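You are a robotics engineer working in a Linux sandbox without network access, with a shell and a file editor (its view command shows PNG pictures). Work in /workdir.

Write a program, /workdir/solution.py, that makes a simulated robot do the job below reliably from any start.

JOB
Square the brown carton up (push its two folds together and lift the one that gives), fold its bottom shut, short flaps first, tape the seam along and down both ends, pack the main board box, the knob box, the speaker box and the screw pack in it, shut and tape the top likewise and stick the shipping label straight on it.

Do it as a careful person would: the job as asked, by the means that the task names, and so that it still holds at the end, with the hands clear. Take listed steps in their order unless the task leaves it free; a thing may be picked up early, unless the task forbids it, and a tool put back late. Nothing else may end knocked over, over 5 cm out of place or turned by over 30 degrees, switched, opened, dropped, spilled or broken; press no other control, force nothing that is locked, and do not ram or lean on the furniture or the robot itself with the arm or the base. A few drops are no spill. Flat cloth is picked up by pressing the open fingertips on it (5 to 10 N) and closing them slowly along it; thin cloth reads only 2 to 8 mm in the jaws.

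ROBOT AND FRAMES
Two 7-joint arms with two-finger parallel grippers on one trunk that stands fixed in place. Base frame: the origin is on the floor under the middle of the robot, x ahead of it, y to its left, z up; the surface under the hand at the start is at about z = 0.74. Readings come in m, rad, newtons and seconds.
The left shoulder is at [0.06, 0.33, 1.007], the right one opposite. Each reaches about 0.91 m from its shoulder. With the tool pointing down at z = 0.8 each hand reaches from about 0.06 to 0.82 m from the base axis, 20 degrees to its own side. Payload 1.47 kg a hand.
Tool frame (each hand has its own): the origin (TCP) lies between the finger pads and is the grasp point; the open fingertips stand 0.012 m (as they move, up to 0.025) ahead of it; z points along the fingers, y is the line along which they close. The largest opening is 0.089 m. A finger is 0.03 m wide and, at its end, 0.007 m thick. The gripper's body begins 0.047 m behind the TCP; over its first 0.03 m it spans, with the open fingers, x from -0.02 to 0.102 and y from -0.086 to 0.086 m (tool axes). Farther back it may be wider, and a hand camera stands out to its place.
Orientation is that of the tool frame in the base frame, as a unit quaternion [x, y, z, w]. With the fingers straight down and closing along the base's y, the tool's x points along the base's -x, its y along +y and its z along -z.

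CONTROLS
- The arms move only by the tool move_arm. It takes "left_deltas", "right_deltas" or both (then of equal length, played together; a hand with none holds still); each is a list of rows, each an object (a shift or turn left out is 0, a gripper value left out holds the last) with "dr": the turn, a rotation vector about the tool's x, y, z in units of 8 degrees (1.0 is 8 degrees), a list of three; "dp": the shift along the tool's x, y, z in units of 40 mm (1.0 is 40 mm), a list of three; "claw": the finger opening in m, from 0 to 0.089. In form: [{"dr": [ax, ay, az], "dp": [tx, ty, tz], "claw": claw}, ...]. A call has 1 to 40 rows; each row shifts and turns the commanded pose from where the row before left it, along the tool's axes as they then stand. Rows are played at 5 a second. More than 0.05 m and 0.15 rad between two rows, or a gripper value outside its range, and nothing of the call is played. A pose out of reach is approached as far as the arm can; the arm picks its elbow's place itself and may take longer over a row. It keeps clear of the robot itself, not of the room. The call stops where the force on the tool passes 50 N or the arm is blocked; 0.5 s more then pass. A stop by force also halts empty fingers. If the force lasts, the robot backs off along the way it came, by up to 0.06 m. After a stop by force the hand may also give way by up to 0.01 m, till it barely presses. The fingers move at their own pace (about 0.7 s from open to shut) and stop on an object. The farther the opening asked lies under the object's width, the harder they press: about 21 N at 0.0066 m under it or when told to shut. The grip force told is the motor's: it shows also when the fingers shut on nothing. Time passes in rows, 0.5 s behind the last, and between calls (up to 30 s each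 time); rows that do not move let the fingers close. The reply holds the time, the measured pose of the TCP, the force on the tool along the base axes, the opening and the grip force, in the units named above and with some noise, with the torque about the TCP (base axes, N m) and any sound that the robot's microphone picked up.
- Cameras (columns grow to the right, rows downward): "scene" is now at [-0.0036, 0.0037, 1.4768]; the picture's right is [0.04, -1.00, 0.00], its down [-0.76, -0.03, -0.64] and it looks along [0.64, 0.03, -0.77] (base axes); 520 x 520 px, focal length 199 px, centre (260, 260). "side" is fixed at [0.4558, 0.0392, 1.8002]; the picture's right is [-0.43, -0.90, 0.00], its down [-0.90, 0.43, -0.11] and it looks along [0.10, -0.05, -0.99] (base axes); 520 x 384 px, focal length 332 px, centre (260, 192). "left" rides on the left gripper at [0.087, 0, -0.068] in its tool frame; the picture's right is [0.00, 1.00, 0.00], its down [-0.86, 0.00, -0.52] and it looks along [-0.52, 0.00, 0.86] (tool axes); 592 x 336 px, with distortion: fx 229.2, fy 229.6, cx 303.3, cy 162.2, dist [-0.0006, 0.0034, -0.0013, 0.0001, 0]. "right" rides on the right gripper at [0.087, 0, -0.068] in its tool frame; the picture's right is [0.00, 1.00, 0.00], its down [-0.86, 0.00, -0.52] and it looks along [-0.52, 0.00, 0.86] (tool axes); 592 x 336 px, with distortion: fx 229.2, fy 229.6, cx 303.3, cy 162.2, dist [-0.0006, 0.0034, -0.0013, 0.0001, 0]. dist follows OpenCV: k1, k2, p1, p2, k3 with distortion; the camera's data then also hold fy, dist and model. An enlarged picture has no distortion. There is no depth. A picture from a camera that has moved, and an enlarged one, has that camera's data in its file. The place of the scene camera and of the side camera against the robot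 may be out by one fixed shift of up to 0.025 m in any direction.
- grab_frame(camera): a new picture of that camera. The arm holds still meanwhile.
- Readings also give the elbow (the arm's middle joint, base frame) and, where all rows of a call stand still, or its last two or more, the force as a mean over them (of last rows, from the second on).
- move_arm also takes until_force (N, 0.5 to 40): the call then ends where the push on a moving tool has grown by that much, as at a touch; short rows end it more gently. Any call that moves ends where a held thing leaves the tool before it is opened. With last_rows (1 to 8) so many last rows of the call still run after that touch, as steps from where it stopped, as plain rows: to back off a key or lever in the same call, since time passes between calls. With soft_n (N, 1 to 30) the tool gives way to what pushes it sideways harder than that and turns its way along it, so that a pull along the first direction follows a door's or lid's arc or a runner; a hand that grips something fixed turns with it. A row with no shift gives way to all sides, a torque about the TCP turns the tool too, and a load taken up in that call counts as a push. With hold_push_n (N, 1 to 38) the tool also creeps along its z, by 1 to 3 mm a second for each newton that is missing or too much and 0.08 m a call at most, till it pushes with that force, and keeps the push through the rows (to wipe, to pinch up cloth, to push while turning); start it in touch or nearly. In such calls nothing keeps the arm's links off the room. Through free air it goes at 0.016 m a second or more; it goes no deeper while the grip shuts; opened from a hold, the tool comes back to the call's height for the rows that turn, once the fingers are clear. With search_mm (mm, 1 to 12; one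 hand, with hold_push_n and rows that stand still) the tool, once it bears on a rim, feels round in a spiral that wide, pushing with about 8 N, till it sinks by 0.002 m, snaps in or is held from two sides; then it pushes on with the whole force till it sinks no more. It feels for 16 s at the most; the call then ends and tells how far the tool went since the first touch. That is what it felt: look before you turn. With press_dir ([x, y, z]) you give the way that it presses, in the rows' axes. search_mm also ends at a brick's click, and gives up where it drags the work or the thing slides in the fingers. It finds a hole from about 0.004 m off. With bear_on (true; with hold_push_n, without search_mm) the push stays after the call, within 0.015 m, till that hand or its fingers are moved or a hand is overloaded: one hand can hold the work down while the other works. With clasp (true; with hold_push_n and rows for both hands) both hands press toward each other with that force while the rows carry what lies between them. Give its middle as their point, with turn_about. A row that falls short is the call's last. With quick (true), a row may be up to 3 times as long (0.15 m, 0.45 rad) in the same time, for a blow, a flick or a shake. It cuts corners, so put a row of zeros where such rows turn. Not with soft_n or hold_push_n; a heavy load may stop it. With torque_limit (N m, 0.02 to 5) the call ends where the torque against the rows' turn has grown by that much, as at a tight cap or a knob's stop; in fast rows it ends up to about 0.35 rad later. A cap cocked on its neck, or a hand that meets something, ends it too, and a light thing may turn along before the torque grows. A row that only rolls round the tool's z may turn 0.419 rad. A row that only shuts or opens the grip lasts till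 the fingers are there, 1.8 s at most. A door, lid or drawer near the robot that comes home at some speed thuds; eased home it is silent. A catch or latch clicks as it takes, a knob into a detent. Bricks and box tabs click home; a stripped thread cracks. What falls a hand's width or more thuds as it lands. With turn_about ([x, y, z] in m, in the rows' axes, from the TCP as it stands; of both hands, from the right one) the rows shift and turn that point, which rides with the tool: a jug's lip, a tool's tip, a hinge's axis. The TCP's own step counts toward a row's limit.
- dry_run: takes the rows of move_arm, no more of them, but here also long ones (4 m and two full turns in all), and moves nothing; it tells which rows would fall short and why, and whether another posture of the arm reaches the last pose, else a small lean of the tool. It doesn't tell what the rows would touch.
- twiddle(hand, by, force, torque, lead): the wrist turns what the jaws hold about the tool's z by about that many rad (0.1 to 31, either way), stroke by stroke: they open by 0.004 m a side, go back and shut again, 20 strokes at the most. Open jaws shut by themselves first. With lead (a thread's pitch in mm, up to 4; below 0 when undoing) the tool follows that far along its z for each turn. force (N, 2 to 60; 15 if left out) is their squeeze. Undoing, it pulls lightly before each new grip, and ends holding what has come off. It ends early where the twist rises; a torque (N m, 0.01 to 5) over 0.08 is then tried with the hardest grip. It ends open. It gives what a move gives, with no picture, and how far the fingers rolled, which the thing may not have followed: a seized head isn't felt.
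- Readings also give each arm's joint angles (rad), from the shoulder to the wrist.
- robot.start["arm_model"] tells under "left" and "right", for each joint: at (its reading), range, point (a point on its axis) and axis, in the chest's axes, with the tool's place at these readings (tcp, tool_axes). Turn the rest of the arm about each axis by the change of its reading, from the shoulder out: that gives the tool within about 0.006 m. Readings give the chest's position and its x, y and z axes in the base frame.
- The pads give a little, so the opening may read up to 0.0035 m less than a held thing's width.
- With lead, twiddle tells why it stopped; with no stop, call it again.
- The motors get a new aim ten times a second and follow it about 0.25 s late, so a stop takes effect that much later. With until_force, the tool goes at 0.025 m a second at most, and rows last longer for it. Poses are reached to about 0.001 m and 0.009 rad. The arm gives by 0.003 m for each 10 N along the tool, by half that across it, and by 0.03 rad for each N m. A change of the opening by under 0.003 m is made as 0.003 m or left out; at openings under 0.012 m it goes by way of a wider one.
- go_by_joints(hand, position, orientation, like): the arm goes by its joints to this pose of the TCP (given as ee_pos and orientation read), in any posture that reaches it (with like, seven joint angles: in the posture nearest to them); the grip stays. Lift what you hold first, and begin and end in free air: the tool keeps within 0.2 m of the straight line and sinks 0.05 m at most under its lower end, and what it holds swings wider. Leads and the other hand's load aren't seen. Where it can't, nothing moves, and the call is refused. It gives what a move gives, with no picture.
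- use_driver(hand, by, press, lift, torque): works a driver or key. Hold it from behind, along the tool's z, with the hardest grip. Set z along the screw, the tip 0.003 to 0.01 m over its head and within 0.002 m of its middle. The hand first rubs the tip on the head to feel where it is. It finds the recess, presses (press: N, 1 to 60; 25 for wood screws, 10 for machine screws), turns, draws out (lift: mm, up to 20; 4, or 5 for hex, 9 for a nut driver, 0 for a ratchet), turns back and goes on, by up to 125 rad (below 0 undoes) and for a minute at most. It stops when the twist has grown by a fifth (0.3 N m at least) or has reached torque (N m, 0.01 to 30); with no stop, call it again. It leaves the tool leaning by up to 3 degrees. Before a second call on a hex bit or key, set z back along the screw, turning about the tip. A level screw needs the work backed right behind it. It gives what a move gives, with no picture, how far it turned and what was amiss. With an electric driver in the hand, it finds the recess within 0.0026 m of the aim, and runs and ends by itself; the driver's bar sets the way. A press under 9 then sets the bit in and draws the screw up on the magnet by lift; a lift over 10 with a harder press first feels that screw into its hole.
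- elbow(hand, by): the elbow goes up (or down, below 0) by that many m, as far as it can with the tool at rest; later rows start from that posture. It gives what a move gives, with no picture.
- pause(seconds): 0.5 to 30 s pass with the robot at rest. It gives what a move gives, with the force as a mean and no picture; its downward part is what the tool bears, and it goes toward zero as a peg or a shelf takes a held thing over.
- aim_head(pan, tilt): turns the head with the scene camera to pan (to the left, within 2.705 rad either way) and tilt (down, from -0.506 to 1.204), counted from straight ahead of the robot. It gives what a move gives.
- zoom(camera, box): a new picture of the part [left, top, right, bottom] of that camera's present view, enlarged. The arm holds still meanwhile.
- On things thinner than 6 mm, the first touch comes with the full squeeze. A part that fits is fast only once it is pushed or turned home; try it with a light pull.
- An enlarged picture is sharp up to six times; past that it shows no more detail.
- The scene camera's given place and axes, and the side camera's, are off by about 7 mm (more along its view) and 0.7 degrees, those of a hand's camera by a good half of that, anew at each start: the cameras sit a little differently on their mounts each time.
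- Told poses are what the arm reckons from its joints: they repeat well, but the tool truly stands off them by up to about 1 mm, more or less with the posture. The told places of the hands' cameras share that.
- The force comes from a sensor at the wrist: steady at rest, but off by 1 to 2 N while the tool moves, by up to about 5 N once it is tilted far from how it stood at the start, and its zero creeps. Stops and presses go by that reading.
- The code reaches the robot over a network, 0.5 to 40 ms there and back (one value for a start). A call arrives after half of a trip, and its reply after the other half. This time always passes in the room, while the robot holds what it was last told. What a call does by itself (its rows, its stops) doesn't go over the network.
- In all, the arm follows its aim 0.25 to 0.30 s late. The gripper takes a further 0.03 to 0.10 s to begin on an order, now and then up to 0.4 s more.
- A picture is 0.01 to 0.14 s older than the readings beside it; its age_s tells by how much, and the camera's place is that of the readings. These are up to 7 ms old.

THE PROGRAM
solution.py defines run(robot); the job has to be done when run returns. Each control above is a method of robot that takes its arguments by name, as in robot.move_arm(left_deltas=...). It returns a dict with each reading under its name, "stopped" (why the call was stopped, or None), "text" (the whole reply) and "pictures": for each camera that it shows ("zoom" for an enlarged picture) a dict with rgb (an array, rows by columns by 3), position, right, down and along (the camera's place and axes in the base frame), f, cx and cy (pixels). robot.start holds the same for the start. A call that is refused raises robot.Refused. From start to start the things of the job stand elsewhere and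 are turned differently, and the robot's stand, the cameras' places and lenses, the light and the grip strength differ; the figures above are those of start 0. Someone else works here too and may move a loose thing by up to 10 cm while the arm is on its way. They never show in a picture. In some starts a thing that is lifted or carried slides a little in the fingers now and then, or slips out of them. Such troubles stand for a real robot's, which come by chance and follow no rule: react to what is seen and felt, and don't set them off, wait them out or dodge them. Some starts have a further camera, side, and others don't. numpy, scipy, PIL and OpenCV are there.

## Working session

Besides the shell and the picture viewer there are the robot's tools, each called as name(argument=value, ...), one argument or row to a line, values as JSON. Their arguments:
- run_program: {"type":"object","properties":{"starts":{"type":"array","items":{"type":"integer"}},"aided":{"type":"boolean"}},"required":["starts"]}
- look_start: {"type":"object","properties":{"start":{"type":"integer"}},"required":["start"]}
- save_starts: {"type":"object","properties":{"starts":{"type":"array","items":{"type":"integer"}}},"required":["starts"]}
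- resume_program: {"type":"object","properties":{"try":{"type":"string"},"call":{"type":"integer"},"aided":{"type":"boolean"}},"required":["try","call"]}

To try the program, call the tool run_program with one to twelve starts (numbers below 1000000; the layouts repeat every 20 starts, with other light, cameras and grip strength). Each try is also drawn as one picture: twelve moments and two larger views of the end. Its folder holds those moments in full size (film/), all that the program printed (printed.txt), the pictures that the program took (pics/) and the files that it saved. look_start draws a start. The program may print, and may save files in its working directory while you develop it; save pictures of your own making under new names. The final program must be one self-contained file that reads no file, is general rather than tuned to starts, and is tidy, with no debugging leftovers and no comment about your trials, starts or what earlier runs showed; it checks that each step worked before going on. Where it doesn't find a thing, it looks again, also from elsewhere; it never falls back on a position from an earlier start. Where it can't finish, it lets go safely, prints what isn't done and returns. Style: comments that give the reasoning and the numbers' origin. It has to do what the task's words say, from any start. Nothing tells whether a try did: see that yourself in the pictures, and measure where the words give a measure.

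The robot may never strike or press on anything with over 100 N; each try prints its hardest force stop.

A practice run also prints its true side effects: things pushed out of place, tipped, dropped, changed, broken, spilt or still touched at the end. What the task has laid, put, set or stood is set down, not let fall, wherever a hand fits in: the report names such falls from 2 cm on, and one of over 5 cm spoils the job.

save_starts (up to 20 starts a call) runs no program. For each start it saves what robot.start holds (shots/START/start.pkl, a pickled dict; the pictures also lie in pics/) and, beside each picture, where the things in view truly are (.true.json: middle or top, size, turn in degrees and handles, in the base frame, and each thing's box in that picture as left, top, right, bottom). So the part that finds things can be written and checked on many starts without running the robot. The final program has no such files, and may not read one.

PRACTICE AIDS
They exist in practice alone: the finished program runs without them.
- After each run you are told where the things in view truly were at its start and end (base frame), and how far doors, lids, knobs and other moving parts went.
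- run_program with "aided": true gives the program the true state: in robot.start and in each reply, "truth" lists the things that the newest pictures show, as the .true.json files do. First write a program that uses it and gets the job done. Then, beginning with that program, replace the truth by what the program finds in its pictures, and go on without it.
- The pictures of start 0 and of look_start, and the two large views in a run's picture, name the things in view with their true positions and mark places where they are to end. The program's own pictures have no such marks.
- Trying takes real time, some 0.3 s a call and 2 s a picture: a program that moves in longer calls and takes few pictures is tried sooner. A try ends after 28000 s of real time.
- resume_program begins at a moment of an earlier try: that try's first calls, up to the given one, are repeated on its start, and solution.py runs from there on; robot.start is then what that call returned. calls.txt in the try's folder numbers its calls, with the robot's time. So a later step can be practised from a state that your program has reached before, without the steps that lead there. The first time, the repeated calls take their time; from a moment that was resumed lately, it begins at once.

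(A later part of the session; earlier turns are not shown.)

View /tmp/m0.png

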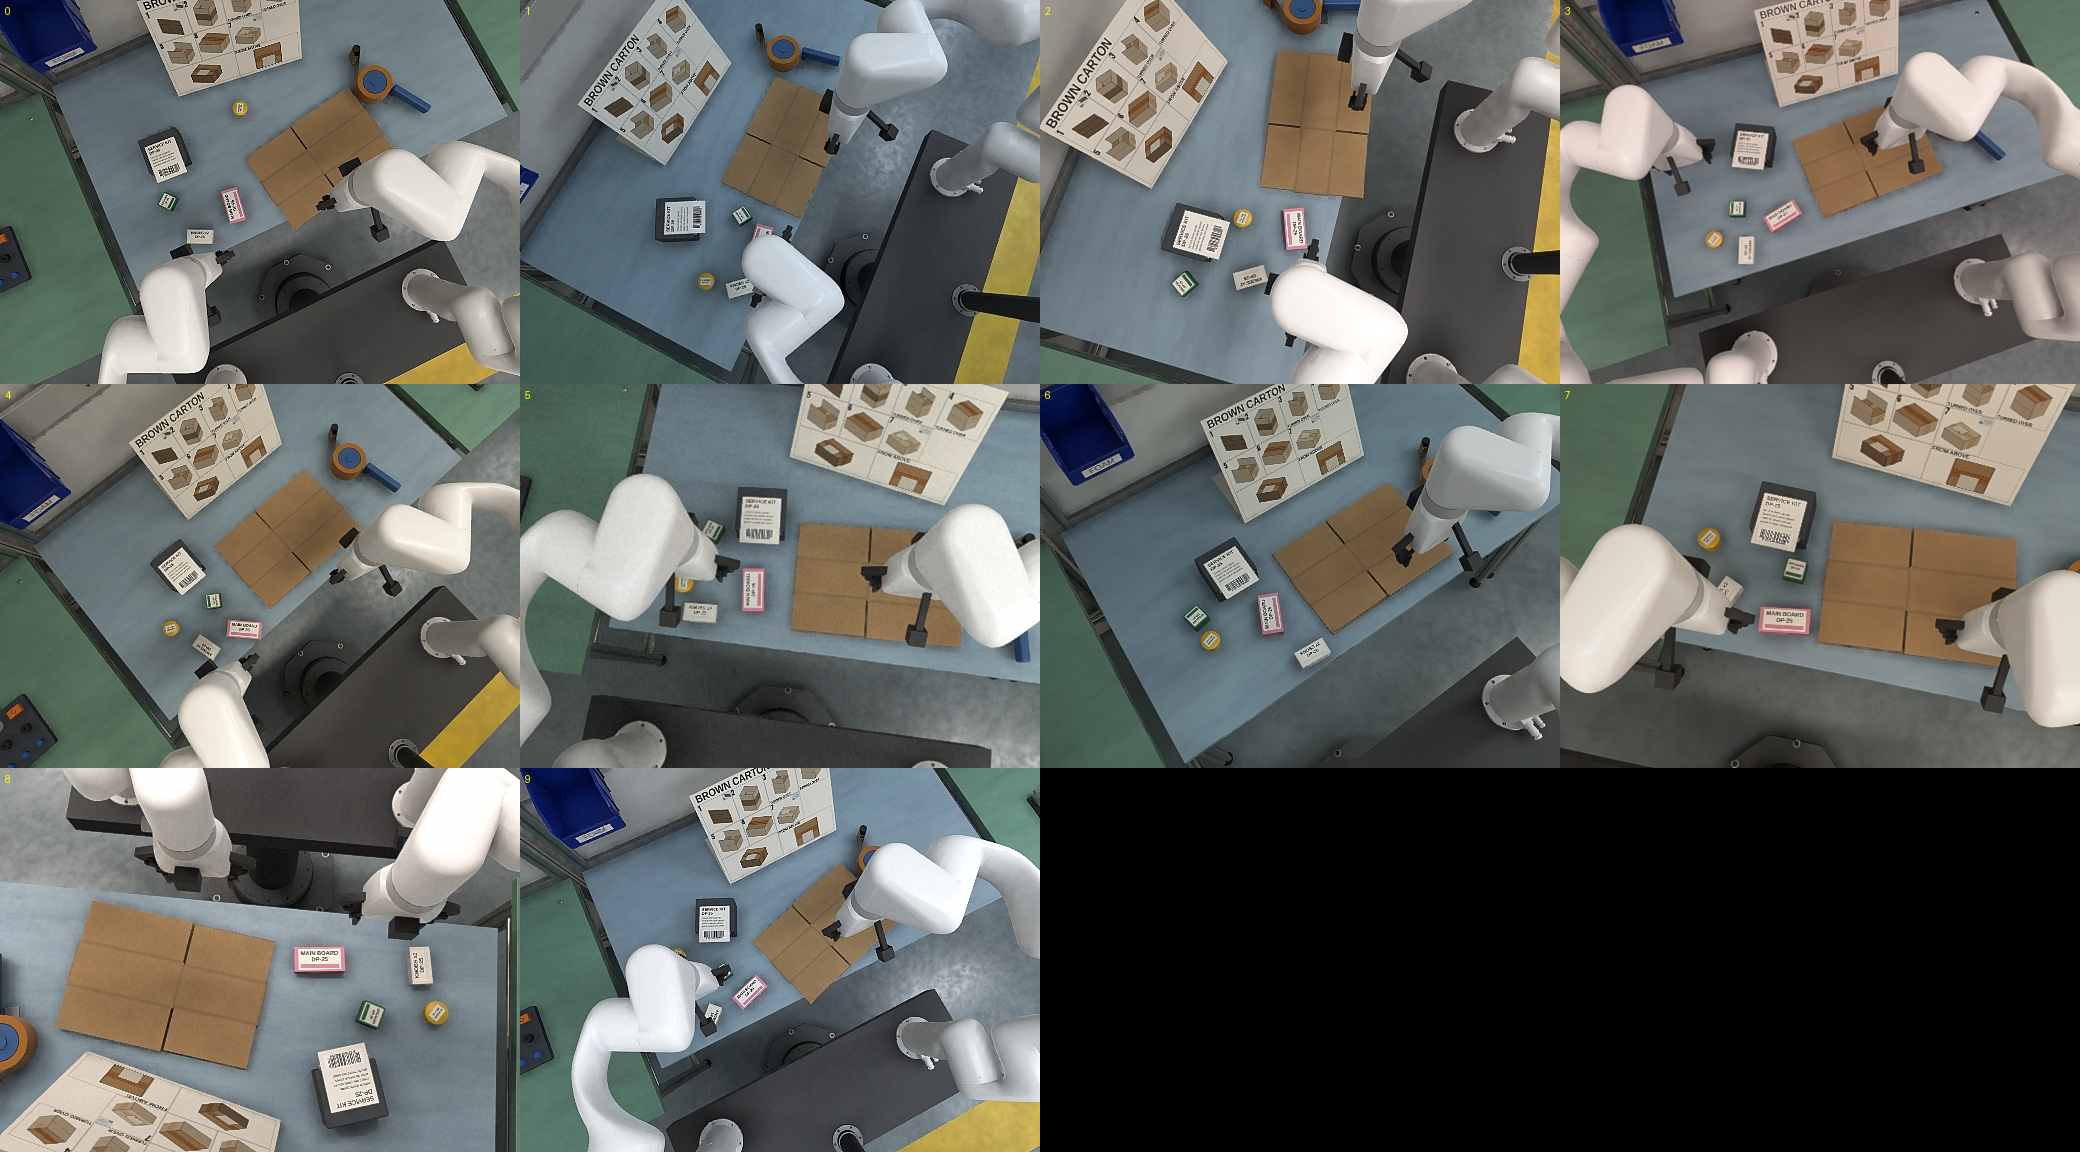

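View /tmp/m1.png

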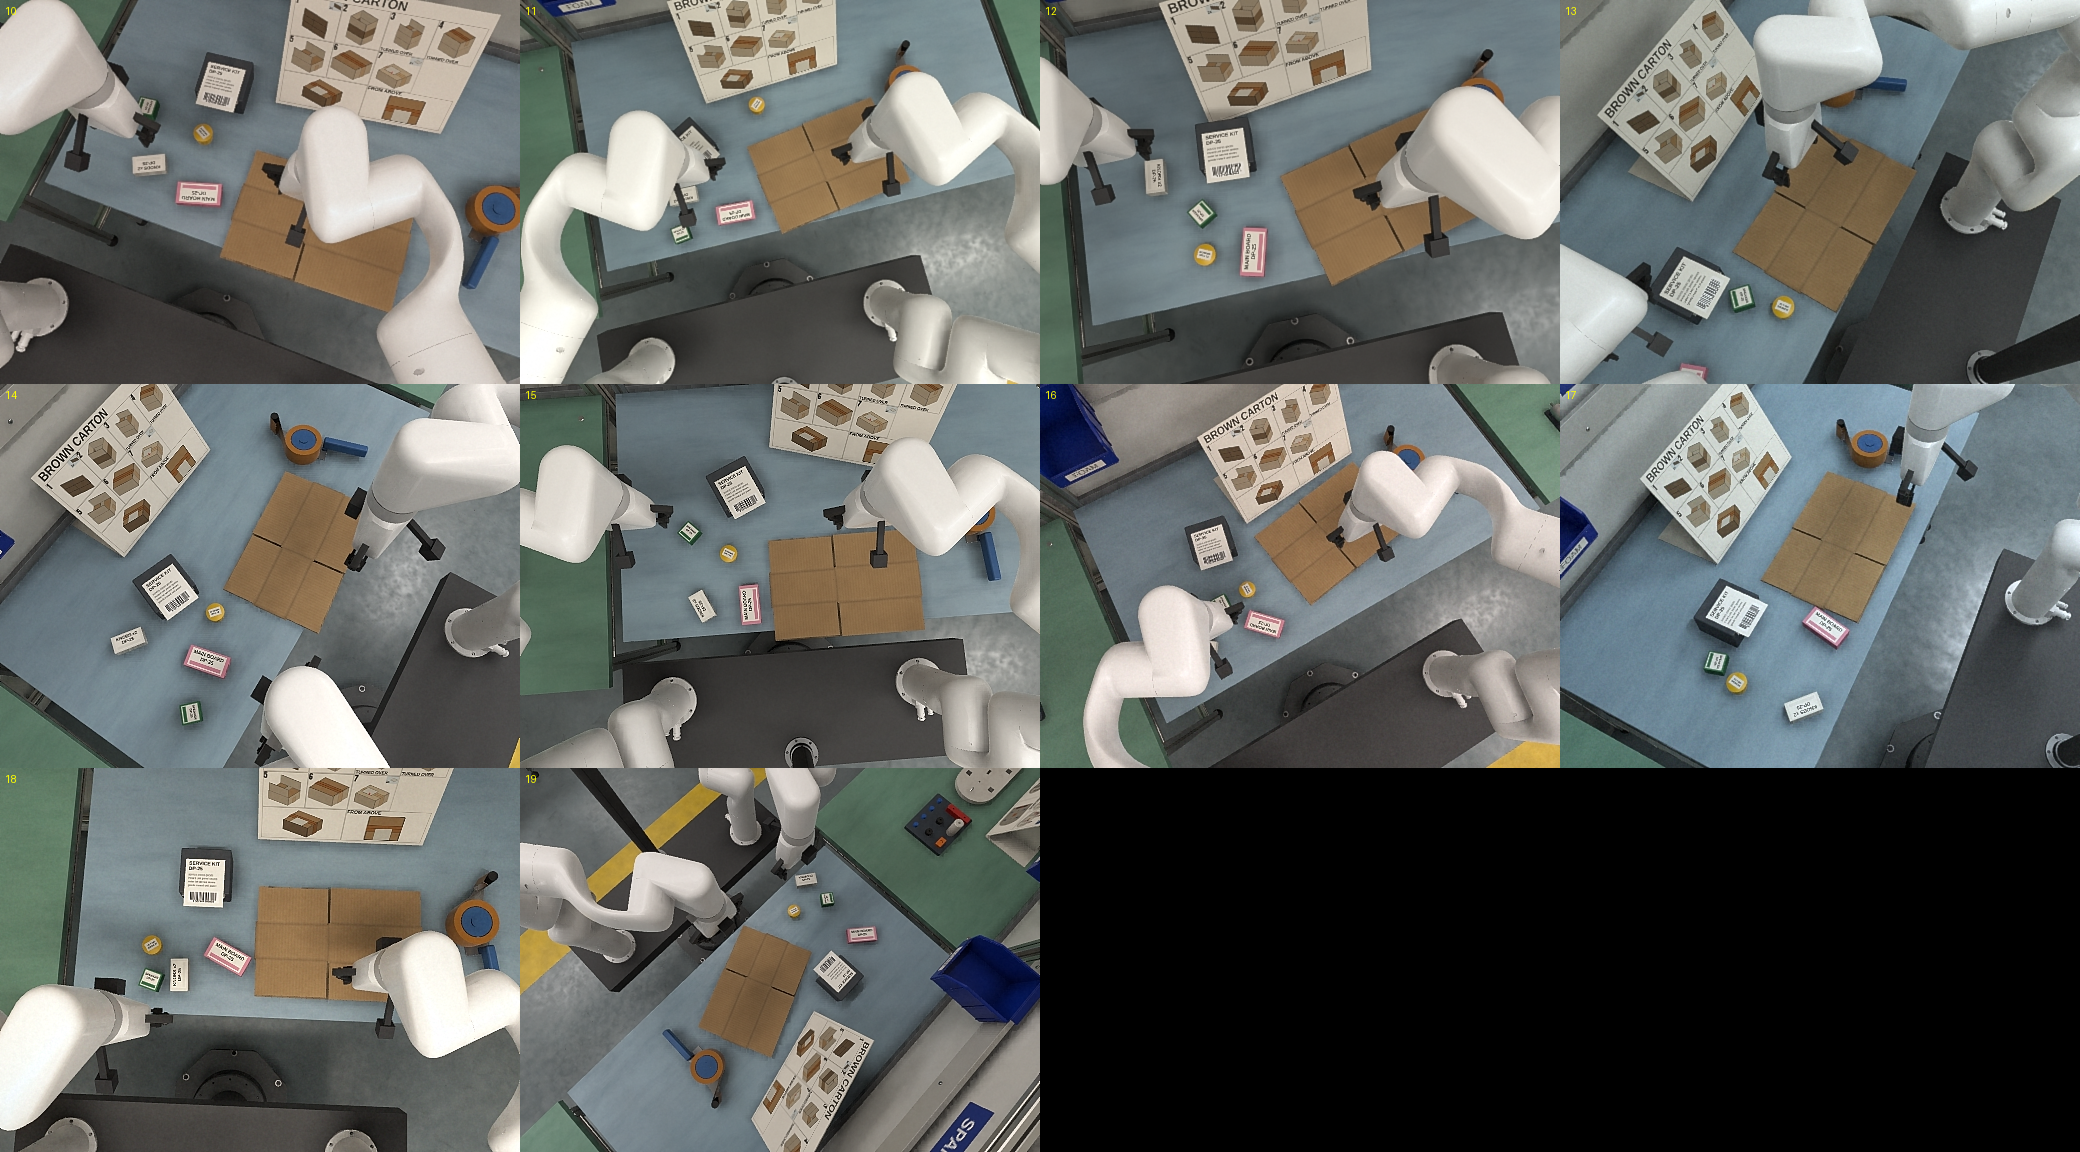

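```bash
mkdir -p /workdir/dev && cd /workdir/dev && cat > base.py <<'EOF'
import math, time
import numpy as np
import cv2
from scipy.spatial.transform import Rotation as Rot

def V(*a): return np.array(a, float)
def unit(v):
    v = np.asarray(v, float); return v / np.linalg.norm(v)
def rot(axis, deg): return Rot.from_rotvec(unit(axis) * math.radians(deg)).as_matrix()
X, Y, Z = np.eye(3)
DOWN = np.diag([-1.0, 1.0, -1.0])
def frame(z, x=None, y=None):
    z = unit(z)
    if x is not None:
        x = unit(x - z * (z @ x)); y = np.cross(z, x)
    else:
        y = unit(y - z * (z @ y)); x = np.cross(y, z)
    return np.column_stack([x, y, z])

class Bot:
    def __init__(self, robot):
        self.robot = robot
        self.r = robot.start
        self.cmd = {}
        self.sync()
    def pose(self, h):
        return np.array(self.r[h + '_ee_pos'], float), Rot.from_quat(self.r[h + '_orientation']).as_matrix()
    def sync(self):
        for h in ('left', 'right'): self.cmd[h] = self.pose(h)
    def force(self, h): return np.array(self.r[h + '_contact_force'], float)
    def rows(self, h, poses, claw=None):
        p0, R0 = self.pose(h)
        out = []
        for p, R in poses:
            row = {'dp': (R0.T @ (p - p0) / 0.04).tolist(), 'dr': (Rot.from_matrix(R0.T @ R).as_rotvec() / math.radians(8)).tolist()}
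            if claw is not None: row['claw'] = claw
            out.append(row); p0, R0 = p, R
        return out
    def line(self, a, b, n):
        (p0, R0), (p1, R1) = a, b
        rv = Rot.from_matrix(R0.T @ R1).as_rotvec()
        return [(p0 + (p1 - p0) * t, R0 @ Rot.from_rotvec(rv * t).as_matrix()) for t in np.arange(1, n + 1) / n]
    def steps(self, a, b, step, turn=0.14):
        return max(1, math.ceil(np.linalg.norm(b[0] - a[0]) / step), math.ceil(np.linalg.norm(Rot.from_matrix(a[1].T @ b[1]).as_rotvec()) / turn))
    def go(self, left=None, right=None, step=0.04, claw=None, **kw):
        tg = {h: t for h, t in (('left', left), ('right', right)) if t is not None}
        tg = {h: (np.array(t[0], float), self.pose(h)[1] if t[1] is None else t[1]) for h, t in tg.items()}
        n = max(self.steps(self.pose(h), t, step) for h, t in tg.items())
        return self.play({h: self.line(self.pose(h), t, n) for h, t in tg.items()}, claw=claw, **kw)
    def play(self, paths, claw=None, **kw):
        n = len(next(iter(paths.values())))
        for i in range(0, n, 40):
            args = {h + '_deltas': self.rows(h, p[i:i + 40], claw.get(h) if isinstance(claw, dict) else claw) for h, p in paths.items()}
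            self.r = self.robot.move_arm(**args, **kw)
            if self.r['stopped']: print('stopped:', self.r['stopped']); break
        return self.r
    def show(self, tag=''):
        print(tag, 't=%.1f' % self.r['clock'], *['%s %s F%s w%.4f' % (h[0], self.r[h + '_ee_pos'], self.r[h + '_contact_force'], self.r[h + '_gripper_width']) for h in ('left', 'right')])
def project(pic, P):
    d = np.asarray(P, float) - pic['position']
    z = d @ pic['along']
    return np.stack([pic['cx'] + pic['f'] * (d @ pic['right']) / z, pic['cy'] + pic.get('fy', pic['f']) * (d @ pic['down']) / z], -1)
EOF
cat > mk.sh <<'EOF'
#!/bin/bash
cd /workdir/dev; cat "$@" > /workdir/solution.py
EOF
chmod +x mk.sh
cat > e1.py <<'EOF'
def run(robot):
    import os, sys
    print(os.getcwd(), os.listdir('.'), sys.version, [a for a in dir(robot) if not a.startswith('__')])
    b = Bot(robot)
    r = b.go(left=(V(0.35, 0.45, 1.1), DOWN), right=(V(0.35, -0.5, 1.1), DOWN))
    print(r['text']); print(r.keys(), r['pictures'].keys())
    r = robot.zoom(camera='scene', box=[240, 145, 335, 230]); print(r['text'], {k: v for k, v in r['pictures']['zoom'].items() if k != 'rgb'}, r['pictures']['zoom']['rgb'].shape)
    r = b.go(right=(V(0.62, -0.12, 1.02), rot(Y, -25) @ DOWN))
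    print(r['text'])
    robot.grab_frame(camera='right')
    r = robot.zoom(camera='right', box=[170, 30, 430, 290])
    r = b.go(right=(V(0.72, -0.5, 0.95), DOWN))
    print(r['text'])
    robot.grab_frame(camera='right')
    r = robot.zoom(camera='right', box=[170, 10, 430, 230])
    r = robot.zoom(camera='scene', box=[335, 205, 415, 285])
EOF
./mk.sh base.py e1.py
```

```text
(no output)
```

run_program(
  starts=[0],
  aided=true,
)

```text
start 0: the program ran to its end; ended at 9 s after 9 calls; force stops 0; side effects: none; picture: runs/002_start0/film.png
truly, at the start (base frame, m): brown carton middle [0.543, -0.144, 0.742], turned -80.0 degrees; main board box middle [0.538, 0.083, 0.753], turned -99.0 degrees; brown carton inside top [0.501, -0.151, 0.833], turned -80.0 degrees; knob box middle [0.495, 0.215, 0.754], turned 154.0 degrees; speaker box middle [0.635, 0.261, 0.755], turned -141.0 degrees; screw pack middle [0.806, -0.064, 0.756], turned -28.0 degrees; shipping label middle [0.742, 0.205, 0.815], turned -94.0 degrees; brown carton left bottom flap middle [0.45, -0.134, 0.749], turned to 0.0 degrees (shut 90.0, open 0.0); brown carton front bottom flap middle [0.45, -0.16, 0.742], turned to 0.0 degrees (shut 90.0, open 0.0); brown carton left wall middle [0.539, -0.119, 0.749], turned to 2.0 degrees (shut 90.0, open 0.0); brown carton back bottom flap middle [0.48, -0.337, 0.752], turned to 0.0 degrees (shut 90.0, open 0.0); brown carton back wall middle [0.573, -0.322, 0.752], turned to 178.0 degrees (shut 90.0, open 0.0); brown carton left top flap middle [0.627, -0.105, 0.749], turned to 0.0 degrees (shut 90.0, open 0.0); brown carton front top flap middle [0.636, -0.129, 0.742], turned to 0.0 degrees (shut 90.0, open 0.0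); brown carton back top flap middle [0.665, -0.306, 0.752], turned to 0.0 degrees (shut 90.0, open 0.0); label feeder middle [0.768, 0.203, 0.777], turned -94.0 degrees
truly, at the end (base frame, m): brown carton middle [0.543, -0.144, 0.742], turned -80.0 degrees; main board box middle [0.538, 0.083, 0.753], turned -99.0 degrees; brown carton inside top [0.501, -0.151, 0.833], turned -80.0 degrees; knob box middle [0.495, 0.215, 0.754], turned 154.0 degrees; speaker box middle [0.635, 0.261, 0.755], turned -141.0 degrees; screw pack middle [0.806, -0.064, 0.756], turned -28.0 degrees; shipping label middle [0.742, 0.205, 0.815], turned -94.0 degrees; blue tape gun middle [0.67, -0.502, 0.769], turned 31.0 degrees; brown carton right top flap middle [0.666, -0.331, 0.745], turned to -0.0 degrees (shut 90.0, open 0.0); brown carton back top flap middle [0.665, -0.306, 0.752], turned to 0.0 degrees (shut 90.0, open 0.0); brown carton right wall middle [0.577, -0.347, 0.745], turned to 2.0 degrees (shut 90.0, open 0.0); brown carton back wall middle [0.573, -0.322, 0.752], turned to 178.0 degrees (shut 90.0, open 0.0); brown carton back bottom flap middle [0.48, -0.337, 0.752], turned to 0.0 degrees (shut 90.0, open 0.0); returns bin middle [1.063, -0.65, 1.103], turned -90.0 degrees; brown carton front top flap middle [0.636, -0.129, 0.742], turned to 0.0 degrees (shut 90.0, open 0.0)
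truly, parts that move: brown carton left bottom flap turns from 90 (shut) to 0 (open) degrees: 0 at the start, 0 to 0 on the way, 0 at the end; brown carton front bottom flap turns from 90 (shut) to 0 (open) degrees: 0 at the start, 0 to 0 on the way, 0 at the end; brown carton left wall turns from 90 (shut) to 0 (open) degrees: 2 at the start, 2 to 2 on the way, 2 at the end; brown carton back bottom flap turns from 90 (shut) to 0 (open) degrees: 0 at the start, 0 to 0 on the way, 0 at the end; brown carton back wall turns from 90 (shut) to 0 (open) degrees: 178 at the start, 178 to 178 on the way, 178 at the end; brown carton left top flap turns from 90 (shut) to 0 (open) degrees: 0 at the start, 0 to 0 on the way, 0 at the end; brown carton front top flap turns from 90 (shut) to 0 (open) degrees: 0 at the start, 0 to 0 on the way, 0 at the end; brown carton back top flap turns from 90 (shut) to 0 (open) degrees: 0 at the start, 0 to 0 on the way, 0 at the end
_ee_pos', 'left_orientation', 'left_contact_force', 'left_torque', 'left_gripper_width', 'left_gripper_force', 'left_joint angles', 'left_elbow', 'right_ee_pos', 'right_orientation', 'right_contact_force', 'right_torque', 'right_gripper_width', 'right_gripper_force', 'right_joint angles', 'right_elbow', "left joints allow a turn about the tool's z of", "right joints allow a turn about the tool's z of", 'chest position', 'chest axes', 'head pan, tilt', 'truth', 'pictures']) dict_keys([])
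5.47 times; it has an f, cx and cy of its own {'position': array([-0.0036,  0.0037,  1.4768]), 'right': array([ 0.0385, -0.9993,  0.    ]), 'down': array([-0.7649, -0.0295, -0.6435]), 'along': array([ 0.643 ,  0.0248, -0.7654]), 'f': 1087.5, 'cx': 109.5, 'cy': 656.8, 'age_s': 0.12} (520, 520, 3)
clock: 6.3
left_ee_pos: [0.3498, 0.4496, 1.0998]
left_orientation: [-0.001, 1.0, 0.001, 0.0]
left_contact_force: [-0.1, -0.2, 0.1]
left_torque: [0.03, -0.01, 0.0]
left_gripper_width: 0.0888
left_gripper_force: 0.1
left_joint angles: [0.764, -0.845, -0.691, 2.126, -0.503, 1.71, -2.955]
left_elbow: [-0.0559, 0.4869, 1.232]
right_ee_pos: [0.6201, -0.1209, 1.0193]
right_orientation: [0.001, 0.978, -0.002, 0.211]
right_contact_force: [0.4, -0.3, 0.5]
right_torque: [0.0, 0.05, 0.0]
right_gripper_width: 0.0888
right_gripper_force: 0.1
right_joint angles: [2.417, -0.393, -1.847, 1.831, -0.742, 0.923, -2.283]
right_elbow: [0.1871, -0.375, 1.2719]
right joints allow a turn about the tool's z of: [5.585, -0.873]
chest position: [0.0, 0.0, 1.007]
chest axes: [[1.0, 0.0001, 0.0], [-0.0001, 1.0, 0.0], [0.0, 0.0, 1.0]]
head pan, tilt: [0.038, 0.871]
clock: 9.1
left_ee_pos: [0.3499, 0.4497, 1.0998]
left_orientation: [-0.001, 1.0, 0.0, -0.001]
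left_contact_force: [0.1, -0.1, 0.1]
left_torque: [0.02, 0.03, -0.01]
left_gripper_width: 0.0888
left_gripper_force: 0.1
left_joint angles: [0.764, -0.845, -0.693, 2.126, -0.503, 1.712, -2.957]
left_elbow: [-0.0549, 0.487, 1.2319]
right_ee_pos: [0.7212, -0.4994, 0.9499]
right_orientation: [-0.001, 1.0, 0.004, 0.005]
right_contact_force: [0.3, 0.7, 0.7]
right_torque: [-0.1, 0.05, -0.01]
right_gripper_width: 0.0888
right_gripper_force: 0.1
right_joint angles: [2.459, -1.171, -1.766, 0.77, -1.147, 1.716, -3.063]
right_elbow: [0.3049, -0.4631, 1.1121]
right joints allow a turn about the tool's z of: [6.283, 0.0]
chest position: [-0.0001, 0.0, 1.007]
chest axes: [[1.0, -0.0002, 0.0001], [0.0002, 1.0, -0.0001], [-0.0001, 0.0001, 1.0]]
head pan, tilt: [0.038, 0.871]
```

```bash
cd /workdir; ls -R runs/002_start0 | head -50; head -c 2500 runs/002_start0/printed.txt; cat runs/002_start0/calls.txt | cut -c1-200
```

```text
runs/002_start0:
calls.txt
film
film.png
pics
printed.txt
solution.py

runs/002_start0/film:
00_0s.png
01_0s.png
02_0s.png
03_6s.png
04_6s.png
05_6s.png
06_6s.png
07_6s.png
08_6s.png
09_9s.png
10_9s.png
11_9s.png

runs/002_start0/pics:
000_left.json
000_left.png
000_right.json
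000_right.png
000_scene.json
000_scene.png
000_side.json
000_side.png
002_zoom.json
002_zoom.png
005_right.json
005_right.png
006_zoom.json
006_zoom.png
008_right.json
008_right.png
009_zoom.json
009_zoom.png
010_zoom.json
010_zoom.png
/workdir/runs/002_start0 ['.link', 'solution.py', 'printed.txt', 'pics'] 3.13.15 (main, Aug  5 2026, 12:25:43) [GCC 15.3.0] ['Refused', '_answer', '_n', 'start']
clock: 3.3
left_ee_pos: [0.3499, 0.4496, 1.0998]
left_orientation: [-0.001, 1.0, 0.0, -0.001]
left_contact_force: [-0.3, -0.1, 0.1]
left_torque: [0.01, -0.03, 0.0]
left_gripper_width: 0.0888
left_gripper_force: 0.0
left_joint angles: [0.764, -0.843, -0.693, 2.126, -0.503, 1.712, -2.955]
left_elbow: [-0.055, 0.4871, 1.2321]
right_ee_pos: [0.35, -0.4991, 1.0997]
right_orientation: [0.0, 1.0, 0.0, 0.001]
right_contact_force: [0.4, 0.0, 0.2]
right_torque: [0.0, 0.05, -0.01]
right_gripper_width: 0.0888
right_gripper_force: 0.0
right_joint angles: [0.998, -1.042, -0.806, 2.04, -0.714, 1.88, -2.885]
right_elbow: [-0.0349, -0.5479, 1.1859]
left joints allow a turn about the tool's z of: [1.047, -6.283]
right joints allow a turn about the tool's z of: [6.283, -0.698]
chest position: [0.0, 0.0, 1.007]
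chest axes: [[1.0, 0.0, 0.0], [0.0, 1.0, 0.0], [0.0, 0.0, 1.0]]
head pan, tilt: [0.038, 0.871]
dict_keys(['stopped', 'text', 'clock', 'left_ee_pos', 'left_orientation', 'left_contact_force', 'left_torque', 'left_gripper_width', 'left_gripper_force', 'left_joint angles', 'left_elbow', 'right_ee_pos', 'right_orientation', 'right_contact_force', 'right_torque', 'right_gripper_width', 'right_gripper_force', 'right_joint angles', 'right_elbow', "left joints allow a turn about the tool's z of", "right joints allow a turn about the tool's z of", 'chest position', 'chest axes', 'head pan, tilt', 'truth', 'pictures']) dict_keys([])
5.47 times; it has an f, cx and cy of its own {'position': array([-0.0036,  0.0037,  1.4768]), 'right': array([ 0.0385, -0.9993,  0.    ]), 'down': array([-0.7649, -0.0295, -0.6435]), 'along': array([ 0.643 ,  0.0248, -0.7654]), 'f': 1087.5, 'cx': 109.5, 'cy': 656.8, 'age_s': 0.12} (520, 520, 3)
clock: 6.3
left_ee_pos: [0.3498, 0.4496, 1.0998]
left_orientation: [-0.001, 1.0, 0.001, 0.0]
left_contact_force: [-0.1, -0.2, 0.1]
left_torque: [0.03, -0.01, 0.0]
left_gripper_width: 0.0888
left_gripper_force: 0.1
left_joint angles: [0.764, -0.845, -0.691, 2.126, -0.503, 1.71, -2.955]
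left_elbow: [-0.0559, 0.4869, 1.232]
right_ee_pos: [0.6201, -0.1209, 1.0193]
right_orientation: [0.001, 0.978, -0.002, 0.211]
right_contact_force: [0.4, -0.3, 0.5]
right_torque: [0.0, 0.05, 0.0]
right_gripper_width: 0.0888
right_gripper_force: 0.1
right_joint angles: [2.417, -0.393, -1.847, 1.831, -0.742, 0.923, -2.283]1 3.3 s move_arm
2 3.3 s zoom
3 6.3 s move_arm
4 6.3 s grab_frame
5 6.4 s zoom
6 9.1 s move_arm
7 9.1 s grab_frame
8 9.2 s zoom
9 9.2 s zoom
```

View /workdir/runs/002_start0/pics/002_zoom.png

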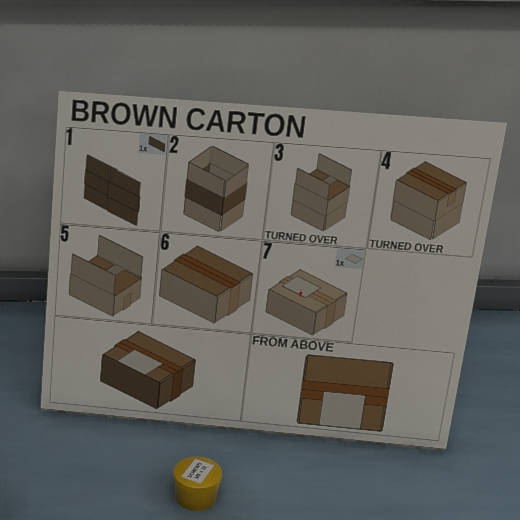

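View /workdir/runs/002_start0/pics/005_right.png

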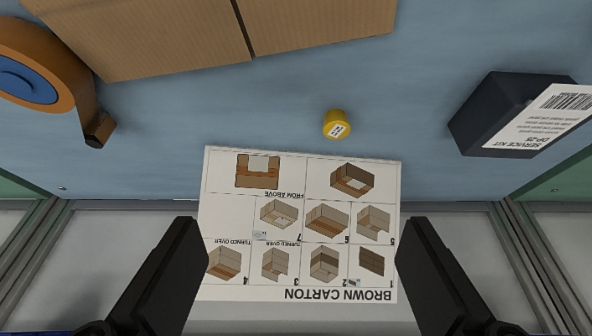

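View /workdir/runs/002_start0/pics/009_zoom.png

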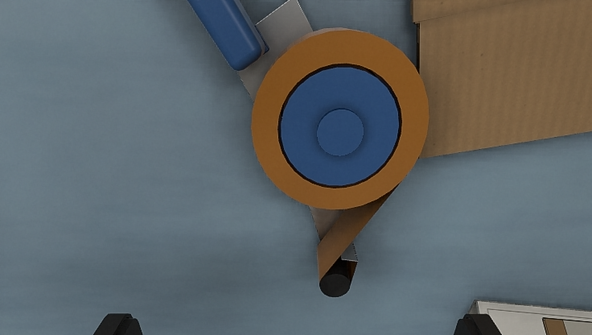

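View /workdir/runs/002_start0/film.png

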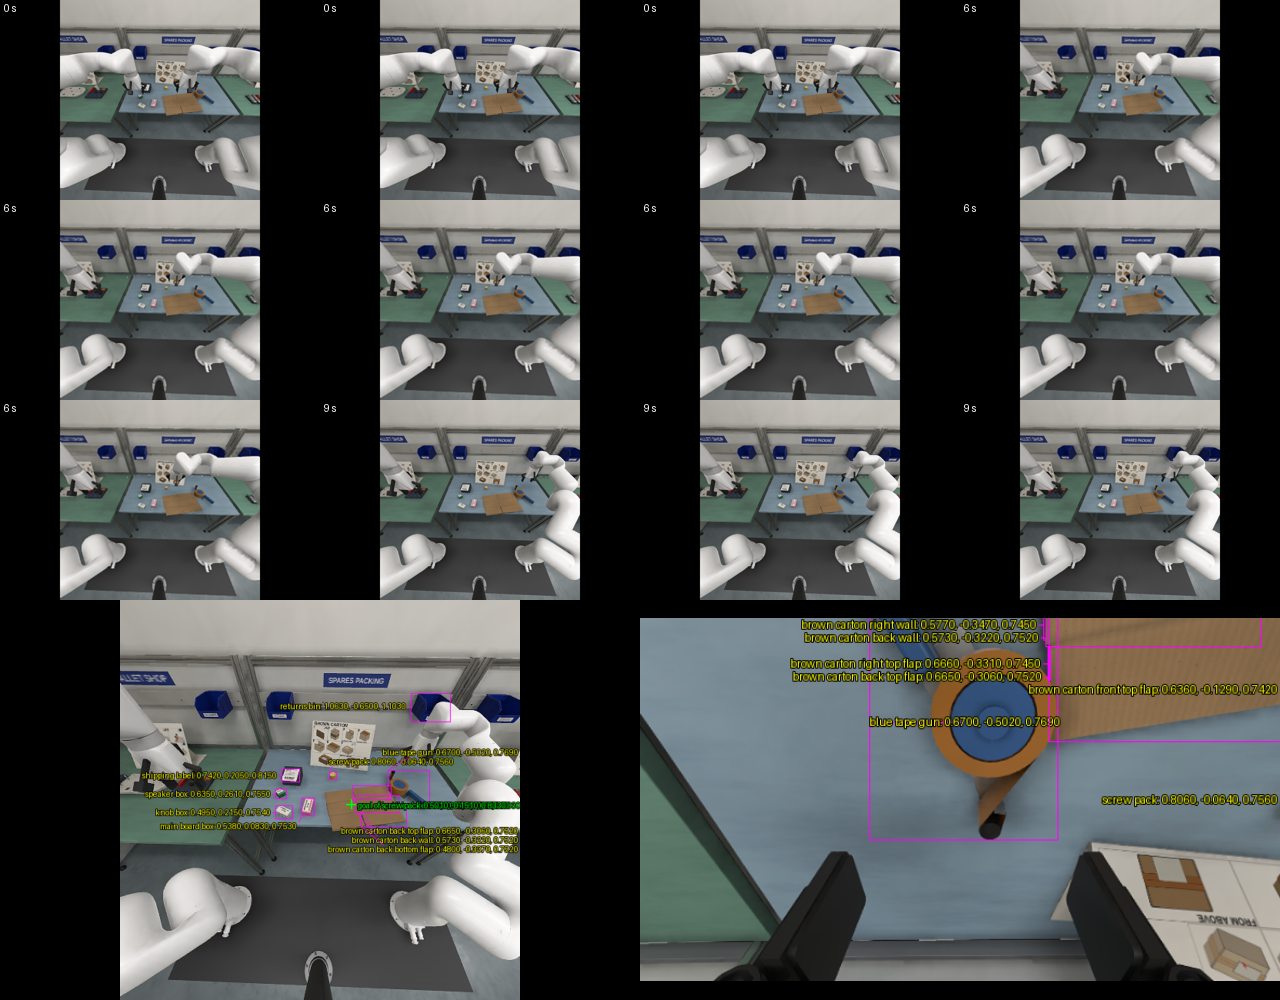

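```bash
cd /workdir/dev && cat >> base.py <<'EOF'
CAM_P = V(0.087, 0, -0.068)
CAM_R = np.column_stack([V(0, 1, 0), unit(V(-0.856, 0, -0.517)), unit(V(-0.517, 0, 0.856))])
def cam_pose(eye, target, up=Z):
    a = unit(np.asarray(target, float) - eye); d = unit(-up + a * (a @ up)); r = np.cross(d, a)
    R = np.column_stack([r, d, a]) @ CAM_R.T
    return eye - R @ CAM_P, R
def zoom_at(robot, cam, pic, P, half):
    u, v = project(pic, P); H, W = pic['rgb'].shape[:2]
    hw, hh = half, half * H / W
    u = min(max(u, hw), W - hw); v = min(max(v, hh), H - hh)
    return robot.zoom(camera=cam, box=[float(u - hw), float(v - hh), float(u + hw), float(v + hh)])
def truth(r):
    return {t['name']: t for t in r.get('truth', [])} if isinstance(r.get('truth'), list) else r.get('truth')
EOF
cat > e1.py <<'EOF'
def run(robot):
    b = Bot(robot)
    r = b.go(left=(V(0.35, 0.45, 1.1), DOWN), right=(V(0.35, -0.5, 1.1), DOWN))
    r = robot.grab_frame(camera='scene')
    print(r['truth'])
    r = b.go(right=(V(0.52, -0.47, 0.98), DOWN))
    r = robot.grab_frame(camera='right')
    T = truth(r); g = T['blue tape gun']; print(g)
    c = np.array(g['centre'])
    # straight above
    def view(eye, tgt, up, half):
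        p, R = cam_pose(eye, tgt, up)
        print('view', p.round(3), R[:, 2].round(2))
        b.go(right=(b.pose('right')[0] * V(1, 1, 0) + V(0, 0, 1.02), None))
        b.go(right=(V(p[0], p[1], 1.02), R)); b.go(right=(p, R)); b.show()
        pic = robot.grab_frame(camera='right')['pictures']['right']
        zoom_at(robot, 'right', pic, tgt, half)
    view(c + V(0, 0, 0.26), c, -X, 150)
    nose = c + V(0.1, 0.03, 0)
    view(nose + V(0.0, 0.12, 0.18), nose, Z, 70)
    view(nose + V(0.0, -0.12, 0.18), nose, Z, 70)
    view(c + V(-0.1, 0.12, 0.2), c - V(0.05, 0.03, 0), Z, 120)
    sheet = V(0.68, -0.16, 0.80)
    view(sheet + V(-0.28, 0, 0.22), sheet, Z, 150)
EOF
./mk.sh base.py e1.py
```

```text
(no output)
```

run_program(
  starts=[15],
  aided=true,
)

```text
start 15: the program ran to its end; ended at 19 s after 29 calls; force stops 0; side effects: none; picture: runs/003_start15/film.png
truly, at the start (base frame, m): brown carton middle [0.336, -0.066, 0.742], turned -90.0 degrees; main board box middle [0.3, 0.107, 0.753], turned -89.0 degrees; brown carton inside top [0.294, -0.067, 0.833], turned -90.0 degrees; knob box middle [0.306, 0.235, 0.754], turned -64.0 degrees; speaker box middle [0.509, 0.259, 0.755], turned 135.0 degrees; screw pack middle [0.441, 0.155, 0.756], turned -120.0 degrees; shipping label middle [0.594, 0.109, 0.815], turned -65.0 degrees; brown carton back top flap middle [0.43, -0.246, 0.752], turned to 0.0 degrees (shut 90.0, open 0.0); brown carton front top flap middle [0.43, -0.066, 0.742], turned to 0.0 degrees (shut 90.0, open 0.0); brown carton left top flap middle [0.426, -0.041, 0.749], turned to 0.0 degrees (shut 90.0, open 0.0); brown carton back wall middle [0.336, -0.246, 0.752], turned to 178.0 degrees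 (shut 90.0, open 0.0); label feeder middle [0.618, 0.12, 0.777], turned -65.0 degrees; brown carton left wall middle [0.336, -0.041, 0.749], turned to 2.0 degrees (shut 90.0, open 0.0); brown carton back bottom flap middle [0.242, -0.246, 0.752], turned to 0.0 degrees (shut 90.0, open 0.0); brown carton left bottom flap middle [0.246, -0.041, 0.749], turned to 0.0 degrees (shut 90.0, open 0.0); brown carton front bottom flap middle [0.242, -0.067, 0.742], turned to 0.0 degrees (shut 90.0, open 0.0)
truly, at the end (base frame, m): brown carton middle [0.336, -0.066, 0.742], turned -90.0 degrees; main board box middle [0.3, 0.107, 0.753], turned -89.0 degrees; brown carton inside top [0.294, -0.067, 0.833], turned -90.0 degrees; knob box middle [0.306, 0.235, 0.754], turned -64.0 degrees; speaker box middle [0.509, 0.259, 0.755], turned 135.0 degrees; screw pack middle [0.441, 0.155, 0.756], turned -120.0 degrees; shipping label middle [0.594, 0.109, 0.815], turned -65.0 degrees; blue tape gun middle [0.466, -0.527, 0.769], turned 4.0 degrees; brown carton right top flap middle [0.426, -0.271, 0.745], turned to -0.0 degrees (shut 90.0, open 0.0); brown carton back top flap middle [0.43, -0.246, 0.752], turned to 0.0 degrees (shut 90.0, open 0.0); brown carton right wall middle [0.336, -0.272, 0.745], turned to 2.0 degrees (shut 90.0, open 0.0); brown carton back wall middle [0.336, -0.246, 0.752], turned to 178.0 degrees (shut 90.0, open 0.0); returns bin middle [0.863, -0.65, 1.103], turned -90.0 degrees; brown carton right bottom flap middle [0.246, -0.272, 0.745], turned to -0.0 degrees (shut 90.0, open 0.0); brown carton back bottom flap middle [0.242, -0.246, 0.752], turned to 0.0 degrees (shut 90.0, open 0.0); leaflet middle [0.782, -0.205, 0.873], turned -105.0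 degrees
truly, parts that move: brown carton back top flap turns from 90 (shut) to 0 (open) degrees: 0 at the start, 0 to 0 on the way, 0 at the end; brown carton front top flap turns from 90 (shut) to 0 (open) degrees: 0 at the start, 0 to 0 on the way, 0 at the end; brown carton left top flap turns from 90 (shut) to 0 (open) degrees: 0 at the start, 0 to 0 on the way, 0 at the end; brown carton back wall turns from 90 (shut) to 0 (open) degrees: 178 at the start, 178 to 178 on the way, 178 at the end; brown carton left wall turns from 90 (shut) to 0 (open) degrees: 2 at the start, 2 to 2 on the way, 2 at the end; brown carton back bottom flap turns from 90 (shut) to 0 (open) degrees: 0 at the start, 0 to 0 on the way, 0 at the end; brown carton left bottom flap turns from 90 (shut) to 0 (open) degrees: 0 at the start, 0 to 0 on the way, 0 at the end; brown carton front bottom flap turns from 90 (shut) to 0 (open) degrees: 0 at the start, 0 to 0 on the way, 0 at the end
t_top_z': [0.74, 0.766]}, {'name': 'brown carton inside', 'top': [0.294, -0.067, 0.833], 'size': [0.218, 0.168], 'yaw': -90.0}, {'name': 'knob box', 'centre': [0.306, 0.235, 0.754], 'size': [0.042, 0.078, 0.028], 'yaw': -64.0, 'tilt': 0, 'foot_top_z': [0.74, 0.768]}, {'name': 'speaker box', 'centre': [0.509, 0.259, 0.755], 'size': [0.046, 0.046, 0.03], 'yaw': 135.0, 'tilt': 0, 'foot_top_z': [0.74, 0.77]}, {'name': 'screw pack', 'centre': [0.441, 0.155, 0.756], 'size': [0.046, 0.046, 0.033], 'yaw': -120.0, 'tilt': 0, 'foot_top_z': [0.74, 0.773]}, {'name': 'shipping label', 'centre': [0.594, 0.109, 0.815], 'size': [0.092, 0.114, 0.0], 'yaw': -65.0, 'tilt': 0, 'foot_top_z': [0.814, 0.816]}, {'name': 'blue tape gun', 'centre': [0.466, -0.527, 0.769], 'size': [0.307, 0.125, 0.058], 'yaw': 4.0, 'tilt': 0, 'foot_top_z':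 [0.74, 0.798], 'handles': [[0.374, -0.552, 0.769]]}, {'name': 'brown carton back wall', 'centre': [0.336, -0.246, 0.752], 'moves': 'turns', 'axis': [-1.0, 0.0, 0.0], 'pivot': [0.336, -0.361, 0.75], 'now': 178.0, 'shut_open': [90.0, 0.0]}, {'name': 'brown carton back top flap', 'centre': [0.43, -0.246, 0.752], 'handles': [[0.467, -0.246, 0.752]], 'moves': 'turns', 'axis': [0.0, 1.0, 0.0], 'pivot': [0.384, -0.246, 0.752], 'now': 0.0, 'shut_open': [90.0, 0.0]}, {'name': 'brown carton back bottom flap', 'centre': [0.242, -0.246, 0.752], 'handles': [[0.205, -0.284, 0.752]], 'moves': 'turns', 'axis': [0.0, -1.0, 0.0], 'pivot': [0.288, -0.246, 0.752], 'now': 0.0, 'shut_open': [90.0, 0.0]}]
{'name': 'blue tape gun', 'centre': [0.466, -0.527, 0.769], 'size': [0.307, 0.125, 0.058], 'yaw': 4.0, 'tilt': 0, 'foot_top_z': [0.74, 0.798], 'handles': [[0.374, -0.552, 0.769]]}
view [ 0.505 -0.527  0.926] [-0.52  0.   -0.86]
 t=8.3 l [0.3501, 0.4497, 1.1006] F[-0.1, 0.0, 0.0] w0.0888 r [0.5056, -0.5257, 0.9258] F[0.2, 0.1, 0.4] w0.0888
view [ 0.566 -0.402  0.841] [ 0.   -0.9  -0.43]
 t=11.3 l [0.3503, 0.4496, 1.1006] F[0.0, 0.2, 0.0] w0.0888 r [0.5148, -0.5046, 1.017] F[0.0, -0.2, 0.4] w0.0888
view [ 0.566 -0.592  0.841] [ 0.    0.9  -0.43]
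 t=14.0 l [0.3503, 0.4498, 1.1005] F[0.0, 0.2, 0.0] w0.0888 r [0.523, -0.5201, 1.01] F[0.3, 0.5, 0.2] w0.0888
view [ 0.376 -0.438  0.864] [ 0.3  -0.89 -0.35]
 t=16.9 l [0.3501, 0.4497, 1.1006] F[-0.1, 0.0, 0.2] w0.0888 r [0.4946, -0.505, 1.0153] F[0.0, 0.0, 0.0] w0.0888
view [ 0.457 -0.16   0.925] [ 0.99  0.   -0.12]
 t=19.2 l [0.3502, 0.4496, 1.1006] F[-0.1, 0.0, -0.1] w0.0888 r [0.493, -0.4964, 1.0129] F[0.0, 0.1, 0.0] w0.0888
```

```bash
cd /workdir; cat runs/003_start15/calls.txt | head -30; ls runs/003_start15/pics; python3 -c "
from PIL import Image
import glob
fs=sorted(glob.glob('runs/003_start15/pics/0*_zoom.png'))
M=Image.new('RGB',(592*2,336*3))
for i,f in enumerate(fs): M.paste(Image.open(f),((i%2)*592,(i//2)*336))
M.save('/tmp/m.png')"
```

```text
1 2.7 s move_arm
2 2.7 s grab_frame
3 4.6 s move_arm
4 4.6 s grab_frame
5 5.6 s move_arm
6 7.1 s move_arm
7 8.3 s move_arm
8 8.3 s grab_frame
9 8.3 s zoom
10 9.4 s move_arm
11 10.6 s move_arm
12 11.3 s move_arm
13 11.3 s grab_frame
14 11.4 s zoom
15 12.1 s move_arm
16 13.3 s move_arm
17 14.0 s move_arm
18 14.0 s grab_frame
19 14.1 s zoom
20 14.8 s move_arm
21 16.2 s move_arm
22 16.9 s move_arm
23 16.9 s grab_frame
24 16.9 s zoom
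25 17.7 s move_arm
26 18.5 s move_arm
27 19.2 s move_arm
28 19.2 s grab_frame
29 19.2 s zoom
000_left.json
000_left.png
000_right.json
000_right.png
000_scene.json
000_scene.png
000_side.json
000_side.png
002_scene.json
002_scene.png
004_right.json
004_right.png
009_right.json
009_right.png
010_zoom.json
010_zoom.png
014_right.json
014_right.png
015_zoom.json
015_zoom.png
020_right.json
020_right.png
021_zoom.json
021_zoom.png
025_right.json
025_right.png
026_zoom.json
026_zoom.png
031_right.json
031_right.png
032_zoom.json
032_zoom.png
```

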